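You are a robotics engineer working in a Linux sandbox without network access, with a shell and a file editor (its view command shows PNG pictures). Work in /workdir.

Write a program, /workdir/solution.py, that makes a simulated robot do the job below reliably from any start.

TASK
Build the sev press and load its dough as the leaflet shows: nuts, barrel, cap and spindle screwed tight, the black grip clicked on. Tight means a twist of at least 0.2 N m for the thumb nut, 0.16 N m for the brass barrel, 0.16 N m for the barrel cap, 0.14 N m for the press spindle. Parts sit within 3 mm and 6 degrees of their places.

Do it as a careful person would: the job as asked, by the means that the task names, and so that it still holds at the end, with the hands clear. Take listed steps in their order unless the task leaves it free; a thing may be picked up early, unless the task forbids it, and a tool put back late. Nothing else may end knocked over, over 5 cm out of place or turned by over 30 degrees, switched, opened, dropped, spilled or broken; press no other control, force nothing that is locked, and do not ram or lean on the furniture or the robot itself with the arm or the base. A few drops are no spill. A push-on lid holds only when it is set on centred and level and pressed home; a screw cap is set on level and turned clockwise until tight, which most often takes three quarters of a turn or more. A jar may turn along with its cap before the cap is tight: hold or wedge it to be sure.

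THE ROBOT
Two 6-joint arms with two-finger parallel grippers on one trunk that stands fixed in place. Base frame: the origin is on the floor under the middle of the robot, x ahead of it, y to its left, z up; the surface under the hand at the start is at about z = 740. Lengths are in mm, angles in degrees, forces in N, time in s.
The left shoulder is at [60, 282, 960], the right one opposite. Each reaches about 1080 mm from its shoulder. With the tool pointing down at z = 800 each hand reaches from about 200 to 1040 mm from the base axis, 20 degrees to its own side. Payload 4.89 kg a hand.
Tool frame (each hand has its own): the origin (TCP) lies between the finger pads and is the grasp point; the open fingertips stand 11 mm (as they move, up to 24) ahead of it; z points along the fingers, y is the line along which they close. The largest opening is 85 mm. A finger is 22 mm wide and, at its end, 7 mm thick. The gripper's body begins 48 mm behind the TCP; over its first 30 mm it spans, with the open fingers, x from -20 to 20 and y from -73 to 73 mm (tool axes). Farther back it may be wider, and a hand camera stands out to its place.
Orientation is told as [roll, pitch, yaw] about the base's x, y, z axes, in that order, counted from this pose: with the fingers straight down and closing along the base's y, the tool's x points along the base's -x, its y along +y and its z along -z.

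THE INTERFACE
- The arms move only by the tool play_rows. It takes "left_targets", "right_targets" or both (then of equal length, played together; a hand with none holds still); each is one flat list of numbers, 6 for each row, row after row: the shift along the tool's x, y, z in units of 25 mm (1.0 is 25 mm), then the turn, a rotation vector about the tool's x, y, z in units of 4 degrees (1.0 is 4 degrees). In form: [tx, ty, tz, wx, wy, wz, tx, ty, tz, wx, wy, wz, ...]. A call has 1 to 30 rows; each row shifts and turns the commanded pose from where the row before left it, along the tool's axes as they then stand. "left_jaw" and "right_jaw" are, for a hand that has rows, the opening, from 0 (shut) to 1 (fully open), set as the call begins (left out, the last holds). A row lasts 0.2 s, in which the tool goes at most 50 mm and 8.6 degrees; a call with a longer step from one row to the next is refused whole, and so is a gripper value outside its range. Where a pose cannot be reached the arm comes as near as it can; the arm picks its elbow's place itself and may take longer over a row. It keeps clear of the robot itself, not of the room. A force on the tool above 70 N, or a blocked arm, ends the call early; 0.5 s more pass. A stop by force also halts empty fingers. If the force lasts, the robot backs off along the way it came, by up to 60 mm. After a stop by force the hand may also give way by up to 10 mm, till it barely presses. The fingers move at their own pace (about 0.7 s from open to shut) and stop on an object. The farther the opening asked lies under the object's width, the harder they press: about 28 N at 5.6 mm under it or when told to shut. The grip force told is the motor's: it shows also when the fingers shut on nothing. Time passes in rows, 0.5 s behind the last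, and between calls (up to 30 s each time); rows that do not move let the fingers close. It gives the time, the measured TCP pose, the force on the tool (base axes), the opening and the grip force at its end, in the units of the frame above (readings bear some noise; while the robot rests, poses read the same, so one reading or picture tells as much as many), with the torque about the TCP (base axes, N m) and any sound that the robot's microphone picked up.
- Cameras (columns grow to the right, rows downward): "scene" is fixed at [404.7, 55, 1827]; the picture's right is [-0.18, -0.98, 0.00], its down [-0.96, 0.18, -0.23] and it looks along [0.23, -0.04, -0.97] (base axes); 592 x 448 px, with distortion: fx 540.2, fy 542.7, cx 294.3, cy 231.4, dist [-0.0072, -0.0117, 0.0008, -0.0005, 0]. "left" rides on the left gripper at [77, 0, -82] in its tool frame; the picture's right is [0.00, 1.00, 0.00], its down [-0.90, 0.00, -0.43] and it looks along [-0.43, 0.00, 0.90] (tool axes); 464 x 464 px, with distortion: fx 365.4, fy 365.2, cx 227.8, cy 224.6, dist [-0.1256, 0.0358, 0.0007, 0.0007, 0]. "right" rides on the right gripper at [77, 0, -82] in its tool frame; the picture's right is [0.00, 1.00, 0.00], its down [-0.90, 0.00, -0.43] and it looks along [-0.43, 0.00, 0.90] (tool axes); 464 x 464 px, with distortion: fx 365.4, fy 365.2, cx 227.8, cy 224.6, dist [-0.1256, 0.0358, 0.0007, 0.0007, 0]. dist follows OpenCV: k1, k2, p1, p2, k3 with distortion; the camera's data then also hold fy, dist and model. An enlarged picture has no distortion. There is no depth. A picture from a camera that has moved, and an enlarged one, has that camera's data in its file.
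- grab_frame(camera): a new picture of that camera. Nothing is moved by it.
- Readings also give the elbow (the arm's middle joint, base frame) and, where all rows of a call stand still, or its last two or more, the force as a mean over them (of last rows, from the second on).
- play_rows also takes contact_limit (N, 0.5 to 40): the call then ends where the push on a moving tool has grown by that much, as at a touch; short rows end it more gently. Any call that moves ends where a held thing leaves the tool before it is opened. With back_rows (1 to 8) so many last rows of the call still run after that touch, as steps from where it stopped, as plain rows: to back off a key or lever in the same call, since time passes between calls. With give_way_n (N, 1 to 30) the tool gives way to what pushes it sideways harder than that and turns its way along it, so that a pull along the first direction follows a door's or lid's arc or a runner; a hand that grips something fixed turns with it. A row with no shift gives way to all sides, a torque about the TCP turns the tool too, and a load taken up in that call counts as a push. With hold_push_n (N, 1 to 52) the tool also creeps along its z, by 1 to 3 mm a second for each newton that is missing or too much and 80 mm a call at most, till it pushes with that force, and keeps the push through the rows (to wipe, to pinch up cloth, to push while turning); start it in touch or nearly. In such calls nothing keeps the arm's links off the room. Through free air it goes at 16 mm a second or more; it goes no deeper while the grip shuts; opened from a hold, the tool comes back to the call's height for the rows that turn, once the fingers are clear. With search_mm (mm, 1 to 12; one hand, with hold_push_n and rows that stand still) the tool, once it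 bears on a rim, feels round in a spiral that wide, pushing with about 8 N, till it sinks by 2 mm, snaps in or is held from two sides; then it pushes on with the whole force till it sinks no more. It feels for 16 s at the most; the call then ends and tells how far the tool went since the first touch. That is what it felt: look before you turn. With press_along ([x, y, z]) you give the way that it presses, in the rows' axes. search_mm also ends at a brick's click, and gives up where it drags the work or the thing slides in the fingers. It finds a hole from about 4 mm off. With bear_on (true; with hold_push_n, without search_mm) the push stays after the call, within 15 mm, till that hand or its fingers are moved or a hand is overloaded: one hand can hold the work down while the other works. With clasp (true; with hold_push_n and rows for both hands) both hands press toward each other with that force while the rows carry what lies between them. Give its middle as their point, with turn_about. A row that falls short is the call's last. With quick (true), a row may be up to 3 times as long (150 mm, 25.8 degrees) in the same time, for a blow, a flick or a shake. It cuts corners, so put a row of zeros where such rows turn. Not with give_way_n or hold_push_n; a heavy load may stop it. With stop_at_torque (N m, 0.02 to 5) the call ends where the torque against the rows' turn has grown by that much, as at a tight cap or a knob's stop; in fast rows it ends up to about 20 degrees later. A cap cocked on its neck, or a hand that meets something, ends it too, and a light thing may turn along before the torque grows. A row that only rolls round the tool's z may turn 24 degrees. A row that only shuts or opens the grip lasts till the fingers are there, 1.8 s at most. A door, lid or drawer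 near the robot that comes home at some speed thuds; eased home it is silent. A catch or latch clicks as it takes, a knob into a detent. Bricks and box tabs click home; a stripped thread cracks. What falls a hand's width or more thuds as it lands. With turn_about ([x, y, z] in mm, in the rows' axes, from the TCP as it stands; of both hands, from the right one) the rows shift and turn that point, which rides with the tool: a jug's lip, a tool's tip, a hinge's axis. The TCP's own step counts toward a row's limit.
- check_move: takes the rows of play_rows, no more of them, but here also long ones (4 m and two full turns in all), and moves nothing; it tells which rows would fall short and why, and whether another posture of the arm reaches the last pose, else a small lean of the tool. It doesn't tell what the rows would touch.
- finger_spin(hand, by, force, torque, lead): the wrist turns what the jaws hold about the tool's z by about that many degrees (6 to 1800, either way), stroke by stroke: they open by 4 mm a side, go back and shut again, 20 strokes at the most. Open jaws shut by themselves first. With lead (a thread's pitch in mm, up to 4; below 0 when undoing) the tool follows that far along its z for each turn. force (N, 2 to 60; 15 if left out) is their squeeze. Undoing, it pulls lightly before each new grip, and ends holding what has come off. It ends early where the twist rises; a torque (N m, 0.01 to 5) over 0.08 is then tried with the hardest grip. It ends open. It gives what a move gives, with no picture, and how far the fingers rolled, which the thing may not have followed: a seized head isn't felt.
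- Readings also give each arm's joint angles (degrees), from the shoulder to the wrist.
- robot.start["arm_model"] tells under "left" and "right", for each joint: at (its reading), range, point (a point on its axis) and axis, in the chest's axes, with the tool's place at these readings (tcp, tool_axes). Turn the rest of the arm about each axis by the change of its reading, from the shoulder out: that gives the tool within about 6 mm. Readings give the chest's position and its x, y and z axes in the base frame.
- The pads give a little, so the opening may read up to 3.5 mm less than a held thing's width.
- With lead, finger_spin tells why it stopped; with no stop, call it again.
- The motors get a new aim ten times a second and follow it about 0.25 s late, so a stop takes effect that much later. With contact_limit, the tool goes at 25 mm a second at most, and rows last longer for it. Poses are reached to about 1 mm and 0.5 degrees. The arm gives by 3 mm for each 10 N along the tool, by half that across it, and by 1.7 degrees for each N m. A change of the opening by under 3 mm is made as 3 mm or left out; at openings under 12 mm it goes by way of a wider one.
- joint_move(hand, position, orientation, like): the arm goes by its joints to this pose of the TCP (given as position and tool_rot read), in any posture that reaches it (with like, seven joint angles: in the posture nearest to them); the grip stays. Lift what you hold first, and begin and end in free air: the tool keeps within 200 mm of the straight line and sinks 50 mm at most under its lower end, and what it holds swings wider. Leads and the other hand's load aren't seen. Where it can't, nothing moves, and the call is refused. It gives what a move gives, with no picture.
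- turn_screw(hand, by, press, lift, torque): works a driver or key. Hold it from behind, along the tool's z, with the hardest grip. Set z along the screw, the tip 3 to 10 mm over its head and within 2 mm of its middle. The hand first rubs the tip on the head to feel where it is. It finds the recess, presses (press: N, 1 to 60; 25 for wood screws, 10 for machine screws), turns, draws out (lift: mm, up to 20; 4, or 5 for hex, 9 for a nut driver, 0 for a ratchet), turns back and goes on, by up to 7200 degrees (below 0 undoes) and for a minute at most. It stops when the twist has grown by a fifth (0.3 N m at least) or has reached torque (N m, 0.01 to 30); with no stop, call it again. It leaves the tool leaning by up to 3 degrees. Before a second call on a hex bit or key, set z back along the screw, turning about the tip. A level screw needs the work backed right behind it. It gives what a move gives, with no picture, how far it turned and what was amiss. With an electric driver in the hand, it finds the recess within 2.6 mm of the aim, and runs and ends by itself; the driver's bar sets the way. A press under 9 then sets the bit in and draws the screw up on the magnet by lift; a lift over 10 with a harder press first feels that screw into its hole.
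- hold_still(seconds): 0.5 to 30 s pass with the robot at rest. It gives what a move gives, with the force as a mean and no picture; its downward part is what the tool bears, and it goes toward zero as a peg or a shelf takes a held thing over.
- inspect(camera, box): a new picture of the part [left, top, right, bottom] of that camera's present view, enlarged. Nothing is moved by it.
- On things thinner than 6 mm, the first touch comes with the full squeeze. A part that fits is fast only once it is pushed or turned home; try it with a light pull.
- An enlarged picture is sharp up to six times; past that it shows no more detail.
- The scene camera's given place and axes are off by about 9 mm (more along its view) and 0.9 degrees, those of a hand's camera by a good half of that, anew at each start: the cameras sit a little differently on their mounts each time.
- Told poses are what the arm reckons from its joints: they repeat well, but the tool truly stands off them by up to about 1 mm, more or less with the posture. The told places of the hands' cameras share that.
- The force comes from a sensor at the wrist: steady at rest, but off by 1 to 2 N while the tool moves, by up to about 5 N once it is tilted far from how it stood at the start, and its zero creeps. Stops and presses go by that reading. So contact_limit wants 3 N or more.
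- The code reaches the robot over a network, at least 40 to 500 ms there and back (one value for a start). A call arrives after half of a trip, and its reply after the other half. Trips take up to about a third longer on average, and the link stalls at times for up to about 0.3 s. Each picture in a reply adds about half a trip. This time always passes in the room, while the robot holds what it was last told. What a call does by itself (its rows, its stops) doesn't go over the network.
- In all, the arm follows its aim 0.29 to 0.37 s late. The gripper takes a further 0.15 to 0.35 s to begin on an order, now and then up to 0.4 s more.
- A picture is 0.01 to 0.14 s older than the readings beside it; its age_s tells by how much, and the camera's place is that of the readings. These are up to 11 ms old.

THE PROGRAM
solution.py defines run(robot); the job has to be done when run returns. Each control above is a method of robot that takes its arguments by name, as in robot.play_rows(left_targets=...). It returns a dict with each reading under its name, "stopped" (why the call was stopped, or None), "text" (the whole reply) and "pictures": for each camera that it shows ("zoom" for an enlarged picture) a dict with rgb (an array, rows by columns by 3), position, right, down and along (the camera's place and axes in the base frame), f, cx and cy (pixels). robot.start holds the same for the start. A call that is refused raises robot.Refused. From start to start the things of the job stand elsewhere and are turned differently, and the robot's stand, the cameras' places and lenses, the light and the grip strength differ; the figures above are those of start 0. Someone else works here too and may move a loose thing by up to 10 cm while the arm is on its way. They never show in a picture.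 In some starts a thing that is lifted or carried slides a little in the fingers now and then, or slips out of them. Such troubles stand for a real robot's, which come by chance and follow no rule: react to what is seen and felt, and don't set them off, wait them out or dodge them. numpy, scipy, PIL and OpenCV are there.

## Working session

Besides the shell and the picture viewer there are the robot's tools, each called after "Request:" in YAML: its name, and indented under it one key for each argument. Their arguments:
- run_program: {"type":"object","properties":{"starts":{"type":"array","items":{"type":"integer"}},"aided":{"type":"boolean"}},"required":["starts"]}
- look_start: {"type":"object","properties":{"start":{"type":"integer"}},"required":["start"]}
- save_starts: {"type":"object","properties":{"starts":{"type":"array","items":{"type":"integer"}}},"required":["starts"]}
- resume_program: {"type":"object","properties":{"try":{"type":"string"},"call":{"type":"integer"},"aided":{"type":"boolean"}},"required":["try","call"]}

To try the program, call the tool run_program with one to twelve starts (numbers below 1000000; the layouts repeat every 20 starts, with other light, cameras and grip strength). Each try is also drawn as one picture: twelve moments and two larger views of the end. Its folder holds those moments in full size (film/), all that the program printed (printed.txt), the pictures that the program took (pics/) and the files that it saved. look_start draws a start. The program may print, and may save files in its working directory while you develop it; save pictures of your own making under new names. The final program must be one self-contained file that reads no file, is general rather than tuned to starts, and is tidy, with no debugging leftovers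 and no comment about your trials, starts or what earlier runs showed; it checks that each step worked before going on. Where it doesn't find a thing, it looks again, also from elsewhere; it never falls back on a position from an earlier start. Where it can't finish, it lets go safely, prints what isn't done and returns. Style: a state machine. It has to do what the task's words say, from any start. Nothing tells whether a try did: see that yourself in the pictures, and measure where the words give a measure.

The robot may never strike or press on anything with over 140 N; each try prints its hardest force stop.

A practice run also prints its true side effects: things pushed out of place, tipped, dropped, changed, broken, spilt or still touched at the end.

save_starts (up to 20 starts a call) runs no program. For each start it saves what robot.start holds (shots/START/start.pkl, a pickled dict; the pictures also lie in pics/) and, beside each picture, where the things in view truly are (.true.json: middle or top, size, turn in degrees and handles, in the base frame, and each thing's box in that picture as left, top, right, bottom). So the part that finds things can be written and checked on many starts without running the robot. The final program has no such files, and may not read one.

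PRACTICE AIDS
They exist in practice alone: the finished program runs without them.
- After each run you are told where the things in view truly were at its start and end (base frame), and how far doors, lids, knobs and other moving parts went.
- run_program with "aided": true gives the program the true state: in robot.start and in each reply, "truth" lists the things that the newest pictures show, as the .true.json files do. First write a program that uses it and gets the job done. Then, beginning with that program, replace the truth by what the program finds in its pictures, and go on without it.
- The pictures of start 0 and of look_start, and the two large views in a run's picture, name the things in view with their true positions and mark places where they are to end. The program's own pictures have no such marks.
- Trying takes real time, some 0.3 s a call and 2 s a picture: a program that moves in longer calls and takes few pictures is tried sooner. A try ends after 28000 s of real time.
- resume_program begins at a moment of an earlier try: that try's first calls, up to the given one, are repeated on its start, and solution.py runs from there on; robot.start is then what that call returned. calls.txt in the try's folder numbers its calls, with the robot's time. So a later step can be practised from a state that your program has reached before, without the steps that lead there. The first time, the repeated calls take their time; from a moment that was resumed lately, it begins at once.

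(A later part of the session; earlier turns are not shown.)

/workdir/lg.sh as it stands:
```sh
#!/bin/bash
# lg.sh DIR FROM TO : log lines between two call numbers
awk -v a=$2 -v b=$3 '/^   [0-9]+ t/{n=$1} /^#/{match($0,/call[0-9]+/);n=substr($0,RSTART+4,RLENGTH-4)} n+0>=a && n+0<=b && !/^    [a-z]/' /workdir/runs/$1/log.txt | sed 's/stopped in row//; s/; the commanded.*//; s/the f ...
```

View /workdir/runs/021_start66/film.png

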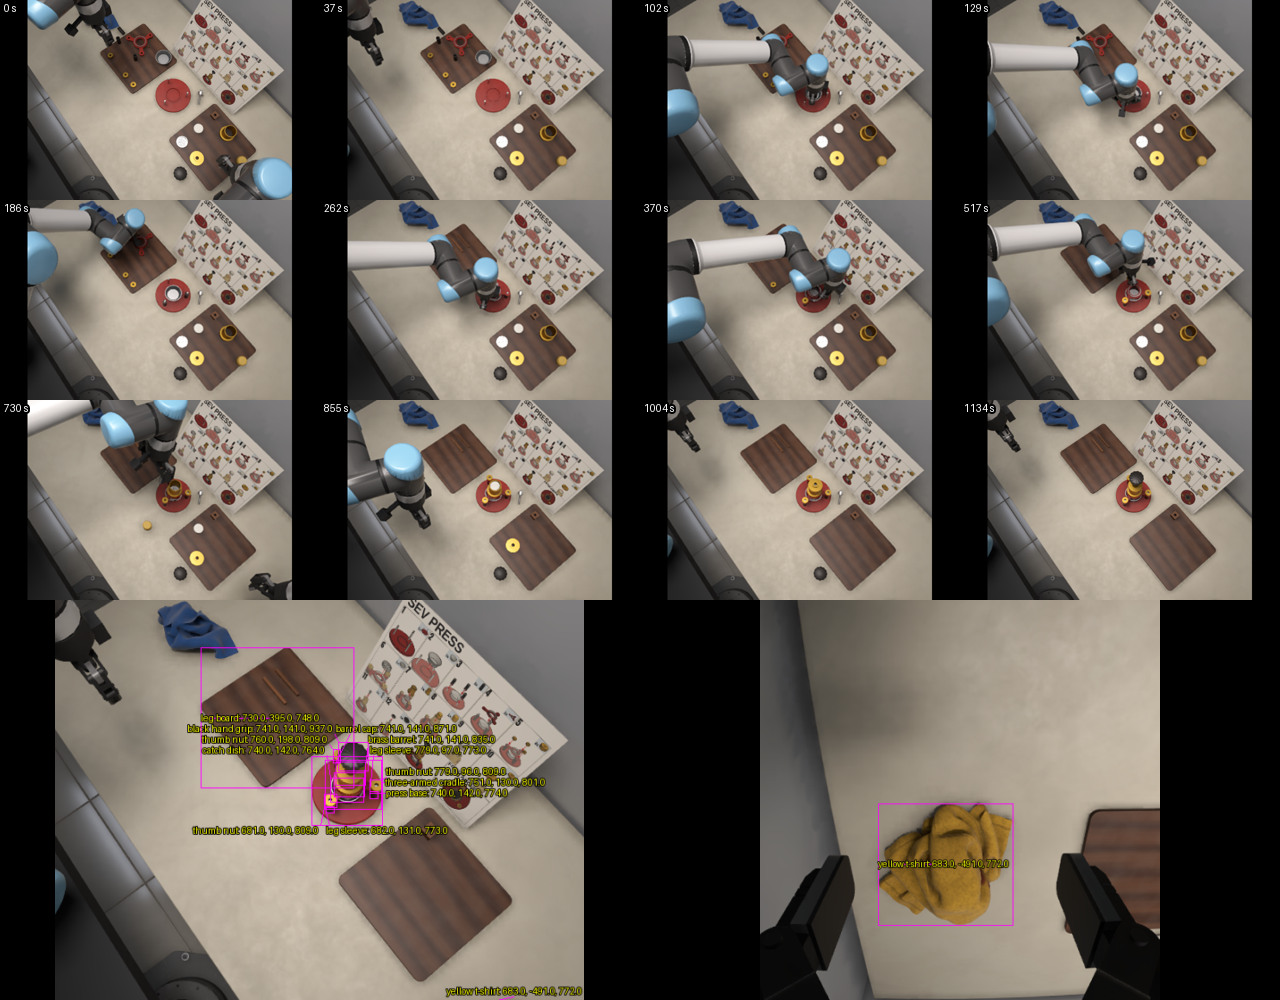

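```bash
cd /workdir && ./lg.sh 021_start79 131 150 190; echo ...; ./lg.sh 021_start79 176 192 190 | grep -v "pick.fit"; echo ...; ./lg.sh 021_start79 224 236 190
```

```text
# next_step leg sleeve call131 t229.3
# locate cradle call131 t229.3
   132 t233.3 l n9 jaw=85 p[820.5,366.1,864.3] r[-0.2,0.1,66.0] F[0.1,-0.4,-0.1] T[0.07,0.01,0.0] w84.6 g0.1   
   134 t235.9 l n6 jaw=85 p[820.6,365.0,863.0] r[0.2,0.4,-54.2] F[0.2,-0.5,0.3] T[0.07,0.04,0.01] w84.6 g0.1   
  > locate.recognise v[133,135] cradle sc0.69 su380 p[820.4,364.1,752.1] tilt11.4 yaw66.6
# pick cradle call135 t235.9
  > grasp tool11 lean0 Band(width=68,height=5,depth=3.3) pad[ 0.   0.  13.2] open82
   136 t239.8 l n4 jaw=82 p[820.8,374.6,804.4] r[-10.8,-4.4,-22.4] F[-0.3,-0.2,0.6] T[0.03,-0.03,0.03] w84.6 g0.1   
   137 t241.0 l n1 jaw=82 p[820.8,374.5,804.3] r[-10.7,-4.4,-22.6] F[-0.1,-0.1,0.6] T[0.03,-0.01,0.03] w84.6 g0.1   
   138 t242.2 l n1 jaw=82 p[820.8,374.6,804.3] r[-10.7,-4.4,-22.6] F[-0.1,-0.2,0.7] T[0.05,0.0,0.03] w84.6 g0.0   
   139 t243.3 l n1 jaw=82 p[820.8,374.6,804.3] r[-10.7,-4.4,-22.6] F[-0.2,-0.2,0.8] T[0.06,-0.03,0.03] w84.6 g0.0   
   140 t244.5 l n1 jaw=82 p[820.8,374.6,804.3] r[-10.7,-4.4,-22.6] F[-0.1,-0.3,0.5] T[0.06,-0.01,0.03] w84.6 g0.0   
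  > pick.fit v[133,135,141] cradle sc0.70 su554 p[820.4,364.2,752.1] tilt11.4 yaw66.6
  > pick.fit v[141] cradle sc0.68 su176 p[820.4,364.3,752.1] tilt11.4 yaw66.6
   142 t248.2 l n11 contact=4 p[819.6,368.2,769.9] r[-10.7,-4.4,-22.6] F[-0.2,0.2,0.7] T[-0.01,-0.03,0.02] w84.6 g0.1   
   143 t249.3 l n1  p[820.5,367.3,770.1] r[-10.7,-4.4,-22.6] F[-0.2,0.0,0.9] T[0.02,-0.03,0.04] w84.6 g0.1   
   144 t251.8 l n1 jaw=0 p[820.5,367.3,770.2] r[-10.5,-4.3,-22.3] F[0.1,0.2,0.7] T[-0.01,0.0,0.01] w67.9 g36.3   
   145 t253.5 l n4  p[820.9,367.1,798.3] r[-10.5,-4.3,-22.3] F[-0.3,-0.1,0.0] T[0.0,-0.05,0.0] w58.5 g1.2   
   146 t254.1 l n1  p[821.0,367.1,798.3] r[-10.5,-4.3,-22.3] F[-0.3,-0.4,0.4] T[0.06,-0.05,-0.01] w19.1 g1.4 STOP  1 : the held thing left the tool
   147 t255.3 l n1  p[820.9,367.1,798.4] r[-10.5,-4.3,-22.3] F[-0.4,-0.2,0.6] T[0.03,-0.07,0.0] w0.0 g28.1   
   148 t256.5 l n1  p[820.9,367.1,798.3] r[-10.5,-4.3,-22.3] F[-0.3,-0.3,0.6] T[0.05,-0.05,0.0] w0.0 g28.6   
  SETBACK it did not come up with the hand
# recover cradle call148 t256.5
   149 t257.6 l n1  p[820.9,367.1,798.3] r[-10.5,-4.3,-22.3] F[-0.1,-0.1,0.5] T[0.02,-0.03,-0.01] w0.0 g28.4   
   150 t258.8 l n1  p[820.9,367.1,798.3] r[-10.5,-4.3,-22.3] F[-0.3,-0.3,0.3] T[0.03,-0.06,-0.01] w0.0 g29.0   
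...
   176 t290.4 l n3  p[427.7,430.1,1074.0] r[-0.1,11.8,-0.2] F[1.0,-0.1,0.2] T[0.02,0.14,-0.02] w85.0 g0.1   
   176 t290.4 r n3  p[427.7,-70.1,1075.0] r[0.0,11.9,-0.1] F[-0.4,0.4,-0.9] T[-0.04,0.02,0.0] w85.0 g0.0   
  found 
# locate cradle call178 t290.4
   179 t324.2 r n9 jaw=85 p[451.8,-479.6,1070.2] r[0.3,0.1,0.3] F[-0.4,1.3,-0.5] T[-0.18,-0.02,0.01] w85.0 g0.1   
   180 t327.2 l n10 jaw=85 p[822.0,363.1,864.0] r[0.3,0.0,35.7] F[0.6,-0.8,0.0] T[0.11,0.07,0.01] w85.0 g0.0   
   182 t329.8 l n6 jaw=85 p[822.1,362.6,863.7] r[0.0,0.1,155.8] F[0.2,-0.8,-0.3] T[0.12,0.04,0.0] w85.0 g0.0   
  > locate.recognise v[181,183] cradle sc0.71 su385 p[822.3,360.6,752.7] tilt11.3 yaw67.1
# pick cradle call183 t329.8
  > grasp tool11 lean0 Band(width=68,height=5,depth=3.3) pad[ 0.   0.  13.2] open82
   184 t334.1 l n2 jaw=82 p[822.7,370.8,804.7] r[10.3,4.5,157.8] F[0.0,-0.1,0.9] T[0.04,0.0,0.01] w82.3 g0.0   
   186 t337.8 l n11 contact=4 p[822.3,364.6,770.9] r[10.5,4.1,157.8] F[-0.2,-0.5,0.9] T[0.09,-0.03,0.02] w82.3 g0.0   
   187 t340.2 l n1 jaw=0 p[822.3,364.7,771.2] r[10.6,4.1,157.9] F[-0.7,0.1,0.6] T[0.04,-0.08,0.04] w67.9 g36.5   
   188 t341.8 l n4  p[822.1,364.6,799.0] r[10.5,4.1,157.9] F[-0.1,-0.5,0.5] T[0.09,0.01,0.02] w55.8 g1.5 STOP  4 : the held thing left the tool
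   189 t343.0 l n1  p[822.1,364.6,799.2] r[10.5,4.1,157.9] F[-0.2,-0.6,0.3] T[0.1,-0.01,0.02] w0.0 g29.9   
   190 t344.1 l n1  p[822.1,364.6,799.1] r[10.5,4.1,157.9] F[0.0,-0.3,0.1] T[0.06,0.01,0.01] w0.0 g29.8   
   191 t345.3 l n1  p[822.1,364.6,799.1] r[10.5,4.1,157.9] F[-0.2,-0.6,0.5] T[0.11,-0.01,0.02] w0.0 g29.9   
  SETBACK it did not come up with the hand
# recover cradle call191 t345.3
   192 t346.5 l n1  p[822.1,364.6,799.1] r[10.5,4.1,157.9] F[-0.2,-0.7,0.1] T[0.11,0.0,0.02] w0.0 g30.2   
...
   225 t412.9 l n6 jaw=85 p[823.1,361.4,864.0] r[0.0,0.0,-144.5] F[0.4,-0.7,-0.4] T[0.09,0.05,0.01] w85.0 g0.0   
  > locate.recognise v[224,226] cradle sc0.69 su375 p[823.6,359.8,753.0] tilt11.4 yaw67.3
# pick cradle call226 t412.9
  > grasp tool11 lean0 Band(width=68,height=5,depth=3.3) pad[ 0.   0.  13.2] open82
   227 t417.9 l n2 jaw=82 p[823.8,370.2,803.9] r[8.9,-6.8,-143.0] F[-0.3,-0.4,0.2] T[0.05,-0.05,0.03] w81.9 g0.0   
  > pick.fit v[224,226,228] cradle sc0.70 su541 p[823.6,359.7,753.0] tilt11.4 yaw67.3
  > pick.fit v[228] cradle sc0.67 su169 p[823.6,359.6,752.9] tilt11.3 yaw67.3
   229 t419.6 l n1  p[824.1,370.2,806.0] r[9.0,-7.2,-142.7] F[-0.1,-0.2,0.1] T[0.03,-0.03,0.01] w81.9 g0.0   
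   230 t422.8 l n11 contact=4 p[824.3,363.0,770.5] r[9.0,-7.2,-142.7] F[-0.4,0.0,0.3] T[0.02,-0.05,0.05] w81.9 g0.1   
   231 t423.9 l n1  p[823.3,362.6,770.9] r[9.0,-7.1,-143.2] F[-0.3,-0.2,0.3] T[0.05,-0.04,0.03] w81.9 g0.0   
   232 t426.4 l n1 jaw=0 p[823.4,362.8,771.1] r[9.0,-7.1,-143.2] F[0.0,-0.1,0.3] T[0.02,-0.01,0.02] w67.9 g36.8   
   233 t428.1 l n4  p[823.1,363.3,799.5] r[9.0,-7.1,-143.2] F[0.1,-0.3,-1.7] T[0.06,0.01,0.01] w67.9 g36.0   
# fit_part cradle call233 t428.1
   234 t433.0 l n19  p[737.1,-40.6,867.1] r[0.2,0.2,-170.2] F[0.4,-0.7,-1.5] T[0.12,0.05,0.02] w67.9 g36.4   
  > see_load.fit v[235] cradle sc0.31 su-2 p[737.5,-40.4,849.3] tilt0.1 yaw40.3
  > see_load.best_fit v[235] cradle sc0.73 su169 p[735.1,-40.3,848.8] tilt0.6 yaw39.6
  > see_press.best_fit v[236,235] press sc0.71 su297 p[737.1,-39.5,739.8] tilt0.1 yaw39.8
```

```bash
cd /workdir && ls && wc -l src/* && ./lg.sh 021_start66 400 430 220
```

```text
both.sh
build.sh
cams.pkl
data.py
dev.py
e1.py
e2.py
ed.py
exp
geo.pkl
geo1.py
geo2.py
geo3.py
geo4.py
last.sh
lg.sh
lib0.py
mock.py
mock0.py
mont.py
mounts0.pkl
ov.py
pics
runs
shots
solution.py
src
src_014
src_018
src_020
src_021
st.py
start0
sum.py
survey.py
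survey.txt
t1.py
t10.py
t11.py
t12.py
t13.py
t14.py
t15.py
t16.py
t2.py
t20.py
t21.py
t22.py
t23.py
t24.py
t25.py
t26.py
t27.py
t28.py
t29.py
t3.py
t30.py
t31.py
t32.py
t33.py
t34.py
t4.py
t5.py
t6.py
t7.py
t8.py
t9.py
tw.py
v
vis0.py
   94 src/a_head.py
  259 src/b_shapes.py
  183 src/c_vision.py
  225 src/d_arm.py
  286 src/e_survey.py
  132 src/f_world.py
   63 src/g_calib.py
  227 src/h_plan.py
  505 src/i_job.py
 1974 total
   400 t678.1 r n6 jaw=85 p[776.4,-256.1,874.9] r[-0.1,0.1,62.5] F[0.7,-0.2,-0.1] T[0.03,0.08,0.01] w85.3 g0.1   
  > locate.recognise v[399,401] dough roll sc0.85 su160 p[775.7,-256.7,789.5] tilt179.7 yaw-180.0
# pick dough roll call401 t678.1
  > grasp None
  > grasp tool0 lean0 Band(width=38,height=30,depth=6) pad[ 0.   0.  16.7] open52
   402 t680.3 r n1 jaw=52 p[775.6,-255.8,832.7] r[0.0,-0.2,65.3] F[1.1,-0.5,0.0] T[0.09,0.15,0.01] w52.4 g0.0   
  > pick.fit v[399,401,403] dough roll sc0.84 su227 p[775.8,-256.9,751.5] tilt0.2 yaw155.3
  > pick.fit v[403] dough roll sc0.72 su73 p[775.7,-257.3,751.6] tilt0.3 yaw155.3
   404 t683.3 r n11 contact=4 p[774.9,-256.7,799.2] r[-0.5,-0.1,65.3] F[1.1,-0.1,0.9] T[0.0,0.15,0.03] w52.4 g0.1   
   405 t684.2 r n1  p[775.8,-257.3,799.2] r[0.1,0.3,65.3] F[1.3,0.0,0.6] T[-0.01,0.17,0.03] w52.4 g0.1   
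   406 t685.4 r n1 jaw=41 p[775.8,-257.3,799.1] r[0.1,0.3,65.3] F[1.2,-0.1,0.6] T[0.01,0.15,0.02] w41.1 g0.0   
   407 t686.7 r n1 jaw=34.5 p[775.9,-257.3,799.5] r[0.1,0.3,65.3] F[1.1,0.0,1.5] T[-0.01,0.11,0.02] w35.4 g2.3   
   408 t688.2 r n4  p[776.2,-256.9,827.3] r[0.1,0.3,65.3] F[1.0,-0.4,-0.3] T[0.04,0.12,0.01] w35.4 g2.8   
# set_down dough roll call408 t688.2
   409 t693.0 r n20  p[559.9,100.0,812.6] r[0.1,-0.1,90.1] F[0.8,-0.4,0.3] T[0.04,0.1,0.03] w35.4 g2.4   
   411 t695.6 r n9 contact=4 p[559.8,99.6,790.2] r[-0.3,0.2,90.1] F[1.7,-0.5,-0.1] T[0.06,0.24,0.02] w35.4 g2.3 STOP  9 : touch
   412 t696.9 r n1 jaw=48.4 p[559.9,99.6,790.2] r[-0.3,0.2,90.1] F[1.5,-0.7,0.4] T[0.1,0.21,0.02] w49.0 g0.1   
   413 t698.1 r n3  p[559.6,98.8,825.5] r[-0.3,0.2,90.1] F[0.8,-0.6,-0.2] T[0.08,0.1,0.01] w49.0 g0.0   
# locate dough roll call413 t698.1
   414 t702.3 r n17 jaw=85 p[448.3,-479.8,1068.3] r[0.0,0.0,-0.2] F[1.4,-0.2,0.1] T[0.03,0.18,0.02] w84.7 g0.1   
   415 t705.8 l n10 jaw=85 p[560.3,101.6,866.2] r[0.0,0.1,10.4] F[0.5,-0.1,-0.1] T[0.05,0.07,0.0] w84.7 g0.1   
   417 t707.8 l n6 jaw=85 p[559.8,99.4,867.1] r[0.1,0.0,130.4] F[0.5,0.3,0.5] T[-0.02,0.09,0.02] w84.7 g0.0   
  > locate.recognise v[416,418] dough roll sc0.76 su135 p[560.3,100.0,778.8] tilt179.9 yaw-180.0
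# pick dough roll call418 t707.8
  > grasp tool0 lean0 Band(width=38,height=30,depth=6) pad[ 0.   0.  16.7] open52
   419 t710.0 l n2 jaw=52 p[560.5,100.4,822.6] r[-0.3,0.1,122.2] F[0.6,-0.2,0.4] T[0.05,0.08,0.02] w52.0 g0.0   
  > pick.fit v[416,418,420] dough roll sc0.79 su205 p[560.5,100.0,740.7] tilt0.2 yaw-72.8
  > pick.fit v[420] dough roll sc0.74 su76 p[560.8,99.9,740.7] tilt0.3 yaw-72.8
   421 t713.0 l n11 contact=4 p[561.0,99.8,787.6] r[-0.2,-0.4,122.2] F[0.3,-0.3,0.4] T[0.08,0.07,0.02] w52.0 g0.1   
   422 t714.2 l n1 jaw=41 p[560.9,99.8,787.6] r[-0.2,-0.4,122.2] F[0.3,0.0,0.1] T[0.04,0.07,0.02] w40.8 g0.1   
   423 t715.5 l n1 jaw=34.5 p[560.9,100.0,788.1] r[-0.2,-0.3,122.2] F[-0.8,0.1,3.9] T[0.07,0.06,0.02] w32.6 g22.9   
  SETBACK the fingers did not close on it
# recover dough roll call423 t715.5
   424 t716.5 l n1 jaw=44.6 p[561.3,100.0,787.3] r[-0.2,-0.3,122.2] F[0.1,-0.1,0.3] T[0.06,0.03,0.01] w44.5 g0.1   
   425 t719.4 l n11 contact=10 p[560.8,99.7,822.3] r[-0.2,-0.3,122.2] F[1.2,-0.4,-0.2] T[0.09,0.2,0.02] w44.5 g0.1   
# survey dough roll call425 t719.4
   426 t723.3 l n16 jaw=85 p[451.5,480.2,1069.8] r[-0.1,0.2,-0.2] F[0.3,-0.1,0.0] T[0.03,0.04,0.01] w85.3 g0.2   
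   427 t725.5 l n7  p[429.6,169.4,1074.8] r[0.0,12.1,0.0] F[0.9,-0.5,0.1] T[0.09,0.13,-0.02] w85.3 g0.0   
   427 t725.5 r n7  p[428.9,-329.6,1075.0] r[-0.1,11.9,0.1] F[0.3,-0.9,0.4] T[0.1,0.03,-0.01] w84.7 g0.1   
   430 t727.8 l n3  p[537.9,170.3,1074.8] r[0.0,11.8,0.1] F[0.7,-1.0,0.3] T[0.14,0.11,-0.01] w85.3 g0.1   
   430 t727.8 r n3  p[537.0,-330.7,1074.9] r[0.2,12.2,0.1] F[1.1,-0.6,0.1] T[0.08,0.13,-0.01] w84.7 g0.1   
```

```bash
cd /workdir && cat src/i_job.py
```

```text
# ---------------------------------------------------------------- the job

MOST_VISITS = 12  # to any one state, for any one step
DOUGH_OPENING = 34.5  # holds the dough well under the force that dents it


class Job:
    """The state machine. Each state is a method that returns the next state."""

    def __init__(self, robot):
        self.robot, readings = robot, dict(robot.start)
        self.arms = [Arm(robot, name, readings) for name in ("left", "right")]
        self.arm, self.parked, self.calibrated = self.arms[0], set(), False
        self.world, self.steps = World(), list(STEPS)
        self.begin_step()

    def begin_step(self):
        self.visits = collections.Counter()
        self.part, self.views, self.mistaken = None, [], []
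        self.failed = None  # the state in which the last setback came
        self.at = None  # where over the base the part has been offered to its seat
        self.turned = 0.0  # since its thread took
        self.fast = False  # screwed tight or clicked on
        self.unsure = False  # whether things may lie elsewhere than they were last seen

    @property
    def step(self):
        return self.steps[0]

    def run(self):
        state = self.survey
        while state:
            self.visits[state] += 1
            if self.visits[state] > MOST_VISITS:
                return self.give_up()
            try:
                state = state()
            except (Setback, self.robot.Refused) as trouble:
                print(f"{self.step.shape.name if self.steps else 'end'}: {trouble}")
                self.failed, state = state, self.recover

    # Helpers

    def park(self, arm):
        if arm not in self.parked:
            self.world.travel(arm, Pose([450, 480 * arm.side, TABLE_HEIGHT + 330], TOOL_DOWN), FULL_OPENING)
            self.parked.add(arm)

    def work_with(self, arm):
        for other in self.arms:
            if other is not arm:
                self.park(other)
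        self.parked.discard(arm)
        self.arm = arm

    def seat_foot(self, height):
        return self.world.press.pose.apply(self.at + height * EZ)

    def withdraw(self, distance=APPROACH):
        """Draws the open hand back along its fingers."""
        if self.arm.move(backed_off(self.arm.pose, distance), shift=12):
            raise Setback("the hand is caught")

    def put_down_here(self):
        """Lowers the held part till it touches, and lets go."""
        arm = self.arm
        arm.creep(arm.pose.moved((TABLE_HEIGHT - arm.held.lowest) * EZ))
        arm.let_go(RELEASE_ROOM)
        self.withdraw()

    def see_press(self, views, occluders):
        """Takes the press's pose anew from views of the hand at work."""
        press = self.world.press
        knocked = self.failed or self.visits[self.fit_part] > 1
        guesses = [press.pose @ Pose(R=turn(EZ, yaw)) for yaw in (range(-9, 10, 3) if knocked else [0])]
        seen = best_fit(press.shape, views, guesses, shift_grid(6, 0, 0.7), 0.8, 2, occluders,
                        leeway=(5, 5, 0.3, 0.05, 0.05, 3))
        if seen.score < 0.3:
            raise Setback("the press is not where it was")
        press.pose = Pose(seen.pose.p, turn(EZ, bearing(seen.pose.R[:, 0])))

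    def see_seat(self, view, occluders):
        """Where over the base the seat's axis is; the cradle and all on it have a little play."""
        if self.step.seat is BASE:
            return self.step.at
        fitted = self.world.fitted
        seat = next(item for item in fitted if item.shape is self.step.seat)
        seen = fit(seat.shape, [view], seat.pose, (0.8, 0.5, 0.4, 0.3), leeway=(0.5, 0.5, 0.03, 0.02, 0.02, 0.5),
                   occluders=[*occluders, *[item for item in fitted if item is not seat]])
        trusted = seen.score > 0.4 and np.linalg.norm(seen.pose.p - seat.pose.p) < 1.5
        return self.world.press.pose.local((seen if trusted else seat).pose.p) * [1, 1, 0]

    def see_load(self, view):
        """Takes the pose of the part in the fingers anew; it may have slid or tipped between the pads."""
        arm, shape, expected = self.arm, self.step.shape, self.arm.held.pose
        if not arm.holds():
            raise Setback("it slipped out of the fingers")
        if shape is DOUGH:  # the grip bends its outline
            return
        firm = fit(shape, [view], expected, leeway=(0.2, 0.2, 0.2, 0.4, 0.4, 30))
        pads = arm.pose @ Pose((fingertip_lead(arm.opening) - 5) * EZ)
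        guesses = [pads @ Pose(slid * EZ, turn(EY, tipped)) @ pads.inverse() @ expected @ Pose(R=turn(EZ, yaw))
                   for slid in range(-4, 13, 2) for tipped in (0, -5, 5, -11, 11, -20, 20)
                   for yaw in ((0, -10, 10) if shape is GRIP else (0,))]
        loose = best_fit(shape, [view], guesses, shift_grid(7, 0, 0.5), 0.6, 6, prior=expected,
                         leeway=(8, 2, 8, 2, 15, 30), frame=pads)
        seen = loose if loose.score > firm.score + 0.05 and loose.support > firm.support + 5 else firm
        if seen.score < 0.3:
            raise Setback("the part does not show in the fingers")
        arm.load = Item(shape, arm.pose.inverse() @ seen.pose)

    # Finding

    def survey(self):
        """Looks over the whole table and finds all that is still loose."""
        world = self.world
        if self.calibrated:
            for arm in self.arms:
                self.park(arm)
        views = survey_views(self.arms, self.visits[self.survey] - 1)
        self.parked = set()
        if not self.calibrated:
            self.calibrate_cameras(views)
        top = TopView(views)
        world.press = top.find_press(world.press.shape, world.press.pose)
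        world.furniture = top.find_furniture()
        for item in world.fitted + world.furniture:
            top.explain(item)
        world.cloths = top.find_cloths()
        shape, wanted = self.step.shape, [step.shape for step in self.steps]
        world.loose = top.find_parts(wanted, self.mistaken)
        if self.failed and sum(item.shape is shape and item.score > 0.5 for item in world.loose) < wanted.count(shape):
            world.loose += top.find_fallen(shape, world.press.pose.apply(perches(self.step)), self.mistaken)
        self.part, self.unsure = None, False
        return self.locate if self.at is None else self.check

    def calibrate_cameras(self, views):
        world, top = self.world, TopView(views)
        world.press, world.furniture = top.find_press(BASE), top.find_furniture()
        self.parked = {self.arms[0]}  # the survey ends with it well aside
        for arm in reversed(self.arms):
            self.work_with(arm)
            guess = Pose([*world.press.pose.p[:2], TABLE_HEIGHT], turn(EZ, bearing(world.press.pose.R[:, 0])))
            mount, base = calibrate(calibration_views(world, arm), guess)
            if base.score < 0.55:
                raise Setback("the base does not show well enough to set the camera by")
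            arm.mount, world.press = mount, base
            for view in views:
                if view.hand == arm.name:
                    view.camera = view.told.nudged(mount)
        self.calibrated = True

    def locate(self):
        """Looks closely at the part from two sides, and chooses the hand and the grasp."""
        world, shape = self.world, self.step.shape
        candidates = [item for item in world.loose if item.shape is shape]
        if not candidates:
            self.mistaken = []
            raise Setback("it is not in sight")
        if self.part not in candidates:
            self.part = max(candidates, key=lambda item: item.score - stances(item)[0].tilt / 600)
        part = self.part
        arms = sorted(self.arms, key=lambda arm: arm.side * (world.press.pose.p[1] - part.middle[1]))
        able = [arm for arm in arms if can_finish(world, arm, self.step) and reaches(arm, part.middle)]
        self.work_with((able + [arm for arm in arms if reaches(arm, part.middle)] + arms)[0])
        spins = ((60, -60), (150, 30), (-30, -150))[(self.visits[self.locate] - 1) % 3]
        self.views = []
        for pose in world.viewpoints(self.arm, part.middle, 105, spins[::1 if self.arm.spin > np.mean(spins) else -1]):
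            world.travel(self.arm, pose, FULL_OPENING)
            self.views.append(self.arm.look(part.middle, shape.reach + 18))
        seen = recognise(part, self.views, world.ground_under(part), world.around(part))
        least = convincing_score(shape) - 0.14 - 0.012 * self.visits[self.locate]
        if seen.score < least or any(seen.overlaps(item) for item in world.fitted):
            raise Setback("it is not where it was seen")
        part.pose, part.score = seen.pose, seen.score
        return self.pick

    # Moving a part

    def choose_grasp(self):
        """A grasp to fit the part with, or else one to set it down upright, or lying, where there is room."""
        world, arm, part, step = self.world, self.arm, self.part, self.step
        grasp = plan_grasp(world, arm, part, 0, step.lean,
                           lambda load, band: plan_fitting(world, arm, step, load, band.width))
        if grasp:
            return grasp, self.fit_part
        spots = world.free_spots(self.arms, part.shape.reach)
        for tilt in resting_tilts(part.shape):
            grasp = plan_grasp(world, arm, part, tilt, 70 if tilt == TOPPLING_TILT else 58,
                               lambda load, band: plan_setting_down(world, arm, spots, load, band.width, tilt, 2.5))
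            if grasp:
                return grasp, self.set_down
        raise Setback("there is no way to take it")

    def pick(self):
        world, arm, part = self.world, self.arm, self.part
        grasp, next_state = self.choose_grasp()
        shape, near = part.shape, world.around(part)
        world.travel(arm, backed_off(grasp.pose @ grasp.hold.inverse(), APPROACH), grasp.opening)
        if abs(arm.opening - grasp.opening) > 2:
            arm.set_jaws(grasp.opening)
        view = arm.look(part.middle, shape.reach + 8)
        pose = fit(shape, self.views + [view], grasp.pose, (0.8, 0.5, 0.3, 0.3), occluders=near).pose
        still_there = fit(shape, [view], pose, (1, 0.7, 0.4, 0.3), leeway=(1,) * 6, occluders=near)
        if still_there.score < (0.28 if self.visits[self.pick] % 2 else 0.15):
            return self.locate
        tool = pose @ grasp.hold.inverse()
        arm.settle(backed_off(tool, APPROACH), 1.2)
        left = arm.creep(tool)
        if left > 2.5:
            raise Setback("the fingers met something on the way down")
        arm.settle(backed_off(tool, left + 0.5 if left > 1 else 0), 0.8)
        miss = arm.pose.local(tool.p) * [1, 0, 1]
        arm.load, self.at = Item(shape, grasp.hold.moved(miss)), None
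        if not self.close_on(grasp.band.width):
            arm.load = None
            raise Setback("the fingers did not close on it")
        world.loose.remove(part)
        self.unscrew()
        if arm.move(arm.pose.moved(28 * EZ), shift=7) or not arm.holds():
            raise Setback("it did not come up with the hand")
        return next_state

    def close_on(self, width):
        """Closes the fingers on the part. Tells whether they hold something about that wide."""
        arm = self.arm
        if self.step.shape is not DOUGH:
            arm.set_jaws(0)
            return arm.holds() and abs(arm.opening - width) < 4.5
        arm.set_jaws(width + 3)
        for _ in range(3):
            arm.set_jaws(DOUGH_OPENING)
            if arm.opening < DOUGH_OPENING + 1.7 and arm.holds():
                break
        return arm.holds() and arm.reading("gripper_force") < 8

    def unscrew(self):
        """Takes the held part off its thread, if it has gone on badly."""
        arm, step = self.arm, self.step
        offset = self.world.press.pose.local(arm.held.pose.p) - step.at
        if step.thread and np.linalg.norm(offset[:2]) < 5 and step.home - 5 < offset[2] < step.entry + 2:
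            for _ in range(6):
                arm.call("finger_spin", hand=arm.name, by=-360 * (step.thread.turns + 1), force=40,
                         lead=-step.thread.pitch)
                if arm.holds():
                    break

    def set_down(self):
        """Puts the held part on the bare table, to take it anew."""
        world, arm, shape = self.world, self.arm, self.step.shape
        spots = world.free_spots(self.arms, shape.reach)
        plans = (plan_setting_down(world, arm, spots, arm.load, arm.opening, tilt, 5)
                 for tilt in resting_tilts(shape) + [180])
        tool = next(filter(None, plans), None)
        if tool is None:
            raise Setback("there is no way to set it down")
        world.travel(arm, tool.moved(25 * EZ))
        self.see_load(arm.look(arm.held.middle, shape.reach + 12))
        tool = tool.moved((TABLE_HEIGHT - Item(shape, tool @ arm.load.pose).lowest) * EZ)
        lift = least_lift(world, arm, tool, arm.opening, 16) or 0
        if arm.creep(tool.moved((lift or -1.5) * EZ), slack=5) > 12:
            world.furniture.append(Item(shape, tool @ arm.load.pose))
            raise Setback("something lies on the spot for it")
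        self.part, self.at = arm.held, None
        arm.let_go(RELEASE_ROOM + 4)
        world.loose.append(self.part)
        self.withdraw()
        toppled = not shape.can_lie and 20 < self.part.pose.tilt < 160
        return self.survey if self.unsure or toppled else self.locate

    def fit_part(self):
        """Brings the held part over its seat, looks at both, and lowers it till it sits."""
        world, arm, step = self.world, self.arm, self.step
        above = plan_fitting(world, arm, step, arm.load, arm.opening)
        if above is None:
            return self.set_down
        world.travel(arm, above)
        between = (arm.held.middle + world.press.pose.apply(step.at + step.entry * EZ)) / 2
        close = arm.look(between, min(step.shape.reach, 45) + 22)
        self.see_load(close)
        self.see_press([arm.look(world.press.middle, 110), close], [arm.held])
        self.at, held = self.see_seat(close, [arm.held]), arm.held
        R = swing(held.pose.axis, EZ) @ held.pose.R
        if step.shape is CRADLE:
            R = turn(EZ, wrap(bearing(world.press.pose.R[:, 0]) - bearing(R[:, 0]), CRADLE.period)) @ R
        tool = Pose(self.seat_foot(step.rest), R) @ arm.load.pose.inverse()
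        lift = least_lift(world, arm, tool, arm.opening, step.drop + 1)
        if lift is None:
            return self.set_down
        if step.shape is DISH:
            arm.settle(tool.moved((hover_height(world, step) - step.rest - 10) * EZ), 1.5)
        arm.settle(tool.moved((step.entry + 6 - step.rest) * EZ), 0.4)
        if not self.lower(tool.moved(lift * EZ), expect_touch=lift < 0.6):
            arm.move(tool.moved((step.entry + 15 - step.rest) * EZ), shift=8)
            return self.fit_part if self.visits[self.fit_part] % 3 else self.set_down
        if step.thread:
            return self.start_thread
        arm.let_go(RELEASE_ROOM)
        self.withdraw()
        return self.click if step.shape is GRIP else self.check

    def lower(self, goal, expect_touch):
        """Lowers the held part into its seat, feeling round if it catches. Tells whether it got there."""
        arm, step = self.arm, self.step
        beyond = 2.5 if expect_touch else 0.0
        for feeling in (False, True):
            if feeling:
                arm.play([STILL] * 2, hold_push_n=5, search_mm=3, press_along=self.downward())
            past_entry = self.seat_foot(step.entry - 3)[2] - arm.held.pose.p[2]
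            if goal.p[2] - arm.pose.p[2] + 6 < past_entry < -1:
                arm.creep(arm.pose.moved(past_entry * EZ))
            place = arm.pose if feeling else goal
            arm.creep(Pose([*place.p[:2], goal.p[2] - beyond], goal.R), slack=beyond + 2.2)
            if not arm.holds():
                raise Setback("it slipped out of the fingers")
            if arm.pose.p[2] - goal.p[2] < 2.2:
                return True
        return False

    def downward(self):
        return (-self.arm.load.pose.axis).round(4).tolist()

    # Fastening

    def start_thread(self):
        """Presses and turns the part till a light pull shows that its thread has taken."""
        arm, down = self.arm, self.downward()
        rows = [np.r_[0, 0, 0, 7.5 * np.array(down)]] * round(first_turn(arm.load) / 7.5)
        push = dict(hold_push_n=3.5, press_along=down, turn_about=arm.load.pose.p.round(2).tolist())
        for feeling in (False, True):
            if feeling:
                arm.play([-row for row in rows], turn_about=push["turn_about"])
                arm.creep(arm.pose.moved(-10 * EZ), slack=7)
                arm.play([STILL] * 2, hold_push_n=5, search_mm=3, press_along=down)
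            arm.play([STILL] + rows, **push)
            self.part = arm.held
            arm.move(arm.pose.moved(7 * EZ), shift=0.6, contact_limit=6)
            if not arm.holds():
                raise Setback("it slipped out of the fingers")
            if arm.held.pose.p[2] - self.part.pose.p[2] < 1.5:
                self.turned = first_turn(arm.load)
                straight = arm.load.pose.tilt > 176 and not feeling
                arm.let_go(RELEASE_ROOM + 1)
                if straight:
                    return self.screw
                self.withdraw()
                return self.check
        arm.move(arm.pose.moved(20 * EZ), shift=7)
        return self.fit_part if self.visits[self.fit_part] % 3 else self.set_down

    def screw(self):
        """Turns the part, stroke by stroke, till it is tight."""
        arm, step, thread = self.arm, self.step, self.step.thread
        width = BANDS[step.shape][0].width
        height = np.clip(self.world.press.pose.local(self.part.pose.p)[2], step.home, step.rest)
        before, snug, idle, stroke = self.turned, False, [], 2 * SPIN_LIMIT - 6
        while not self.fast and self.turned - before < 360 * (thread.turns + 2.5):
            foot = self.seat_foot(max(height - thread.pitch * (self.turned - before) / 360, step.home))
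            tool = arm.spun(coaxial_pose(step.shape, foot), SPIN_LIMIT - 3)
            if np.linalg.norm(arm.pose.p - tool.p) > 12:
                self.world.travel(arm, backed_off(tool, APPROACH), width + 12)
                if arm.creep(tool) > 2.5:
                    raise Setback("the fingers met something on the way down")
            elif arm.move(tool):
                raise Setback("the open hand was stopped")
            arm.settle(tool, 0.8)
            idle.append(arm.twist)
            arm.set_jaws(0)
            if abs(arm.opening - width) > 4.5:
                raise Setback("it is not between the fingers")
            spin = arm.spin
            if not snug:
                brisk = np.clip(360 * thread.turns - 70 - self.turned, 0, stroke)
                snug = bool(arm.play(rolls(brisk) + rolls(stroke - brisk, 8), hold_push_n=3, stop_at_torque=0.18))
            if snug:
                snug = self.tighten(np.mean(idle))
            self.turned += max(spin - arm.spin, 60)
            arm.let_go(width + 10 - arm.opening)
        self.withdraw()
        return self.check

    def tighten(self, zero):
        """Turns on by small steps to well over the twist asked. Tells whether the thread still feels snug."""
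        arm, tight, twists = self.arm, self.step.thread.tight, []
        while arm.spin > 10 - SPIN_LIMIT:
            arm.play(rolls(4 if twists and twists[-1] > 0.09 else 7))
            twists.append(arm.twist - zero)
            slipping = sum(twist > 0.6 * tight for twist in twists) > 14 and sorted(twists)[-2] > 1.15 * tight
            if twists[-1] > tight + 0.11 or slipping:
                self.fast = True
                return True
            if len(twists) > 7 and max(twists[-8:]) < 0.09:
                return False
        return True

    def click(self):
        """Presses the grip home with the shut fingertips."""
        arm, step = self.arm, self.step
        top = self.seat_foot(step.rest + GRIP.height)
        tool = arm.spun(Pose(top + fingertip_lead(0) * EZ, TOOL_DOWN), np.clip(arm.spin, -140, 140))
        arm.move(tool.moved(14 * EZ), shift=12)
        arm.set_jaws(0)
        if arm.opening > 3 or arm.creep(tool.moved(-4 * EZ), slack=8) > 12:
            raise Setback("the fingertips did not reach its top")
        arm.heard = ""
        for force in (20, 35, 50):
            arm.play([STILL] * 10, hold_push_n=force)
            if "click" in arm.heard or "snap" in arm.heard:
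                self.fast = True
                break
        self.withdraw(20)
        return self.check if self.fast else self.try_grip

    def try_grip(self):
        """No click was heard: a light pull tells whether the grip is on all the same."""
        arm, width = self.arm, BANDS[GRIP][0].width
        tool = arm.spun(coaxial_pose(GRIP, self.seat_foot(self.step.home)), arm.spin)
        arm.set_jaws(width + 14)
        if arm.creep(tool) < 2.5:
            arm.set_jaws(0)
            before = arm.pose
            arm.move(before.moved(3 * EZ), shift=0.3, contact_limit=3)
            self.fast = arm.pose.p[2] - before.p[2] < 1.2
            arm.move(before, shift=1, contact_limit=4)
            arm.let_go(RELEASE_ROOM)
        self.withdraw()
        return self.check

    # Checking, and getting out of trouble

    def check(self):
        """Looks whether the part sits in its place."""
        world, arm, step = self.world, self.arm, self.step
        shape, spin = step.shape, np.clip(arm.spin, -150, 150)
        for turned in (0, 100, 200):
            middle = self.seat_foot(step.home + shape.height / 2)
            pose = world.viewpoints(arm, middle, shape.height / 2 + 70, [wrap(spin - np.sign(spin) * turned, 320)])[0]
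            if shape is DOUGH:  # it shows only from straight above the barrel
                pose = world.viewpoints(arm, middle - 60 * pose.R[:, 0], 105, [arm.posture(pose).spin])[0]
            world.travel(arm, pose, FULL_OPENING)
            view = arm.look(middle, shape.reach + 20)
            self.see_press([arm.look(world.press.middle, 110)], [Item(shape, Pose(self.seat_foot(step.home)))])
            home = Pose(self.seat_foot(step.home), world.press.pose.R)
            guesses = [home @ Pose(up * EZ, turn(EZ, yaw)) for up in np.arange(0, step.entry - step.home + 4, 2)
                       for yaw in (range(0, 30, 5) if shape is GRIP else [0])]
            seen = best_fit(shape, [view], guesses, shift_grid(2, 0, 0.5), 0.6, occluders=world.fitted, prior=home,
                            leeway=(0.3, 0.3, 30, 1, 1, 30))
            offset = seen.pose.p - home.p
            if seen.score < 0.35 or np.linalg.norm(offset[:2]) > 2.5 or seen.pose.tilt > 5:
                continue
            self.part = seen
            if step.thread and not self.fast:
                return self.screw
            if shape is GRIP and not self.fast:
                return self.click
            if abs(offset[2]) < (5 if shape is DOUGH else 2.5):  # the piston tells the dough's height better
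                return self.next_step
        self.fast = False
        self.part = Item(shape, home)
        world.loose.append(self.part)
        self.at = None
        return self.locate

    def next_step(self):
        self.world.add_to_press(self.step.shape, self.at + self.step.home * EZ)
        print(f"{self.step.shape.name}: fitted")
        self.steps.pop(0)
        self.begin_step()
        return self.locate if self.steps else self.finish

    def recover(self):
        """Frees the hand after a setback and picks the state to go on with."""
        arm, self.unsure = self.arm, True
        if self.failed in (self.locate, self.pick) and self.part in self.world.loose:
            self.mistaken.append(self.part)
        if arm.holds() and arm.creep(arm.pose.moved(20 * EZ), limit=8) < 15:
            return self.set_down
        arm.let_go(12)
        if arm.pose.p[2] < TABLE_HEIGHT + self.world.press.shape.height + 60:
            arm.creep(backed_off(arm.pose, APPROACH), limit=10)
        if not self.steps:
            return self.finish
        return self.survey if self.at is None or self.failed in (self.check, self.survey) else self.check

    def finish(self):
        for arm in self.arms:
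            self.park(arm)
        print("The press is built and loaded.")

    def give_up(self):
        """Puts down what is held, clears the hands and tells what is left."""
        for put_down in (self.set_down, self.put_down_here):
            with contextlib.suppress(Setback, self.robot.Refused):
                if self.arm.holds():
                    put_down()
        for arm in self.arms:
            with contextlib.suppress(Setback, self.robot.Refused):
                self.park(arm)
        print("Not done:", ", ".join(step.shape.name for step in self.steps) or "clearing the hands")


def run(robot):
    Job(robot).run()
```

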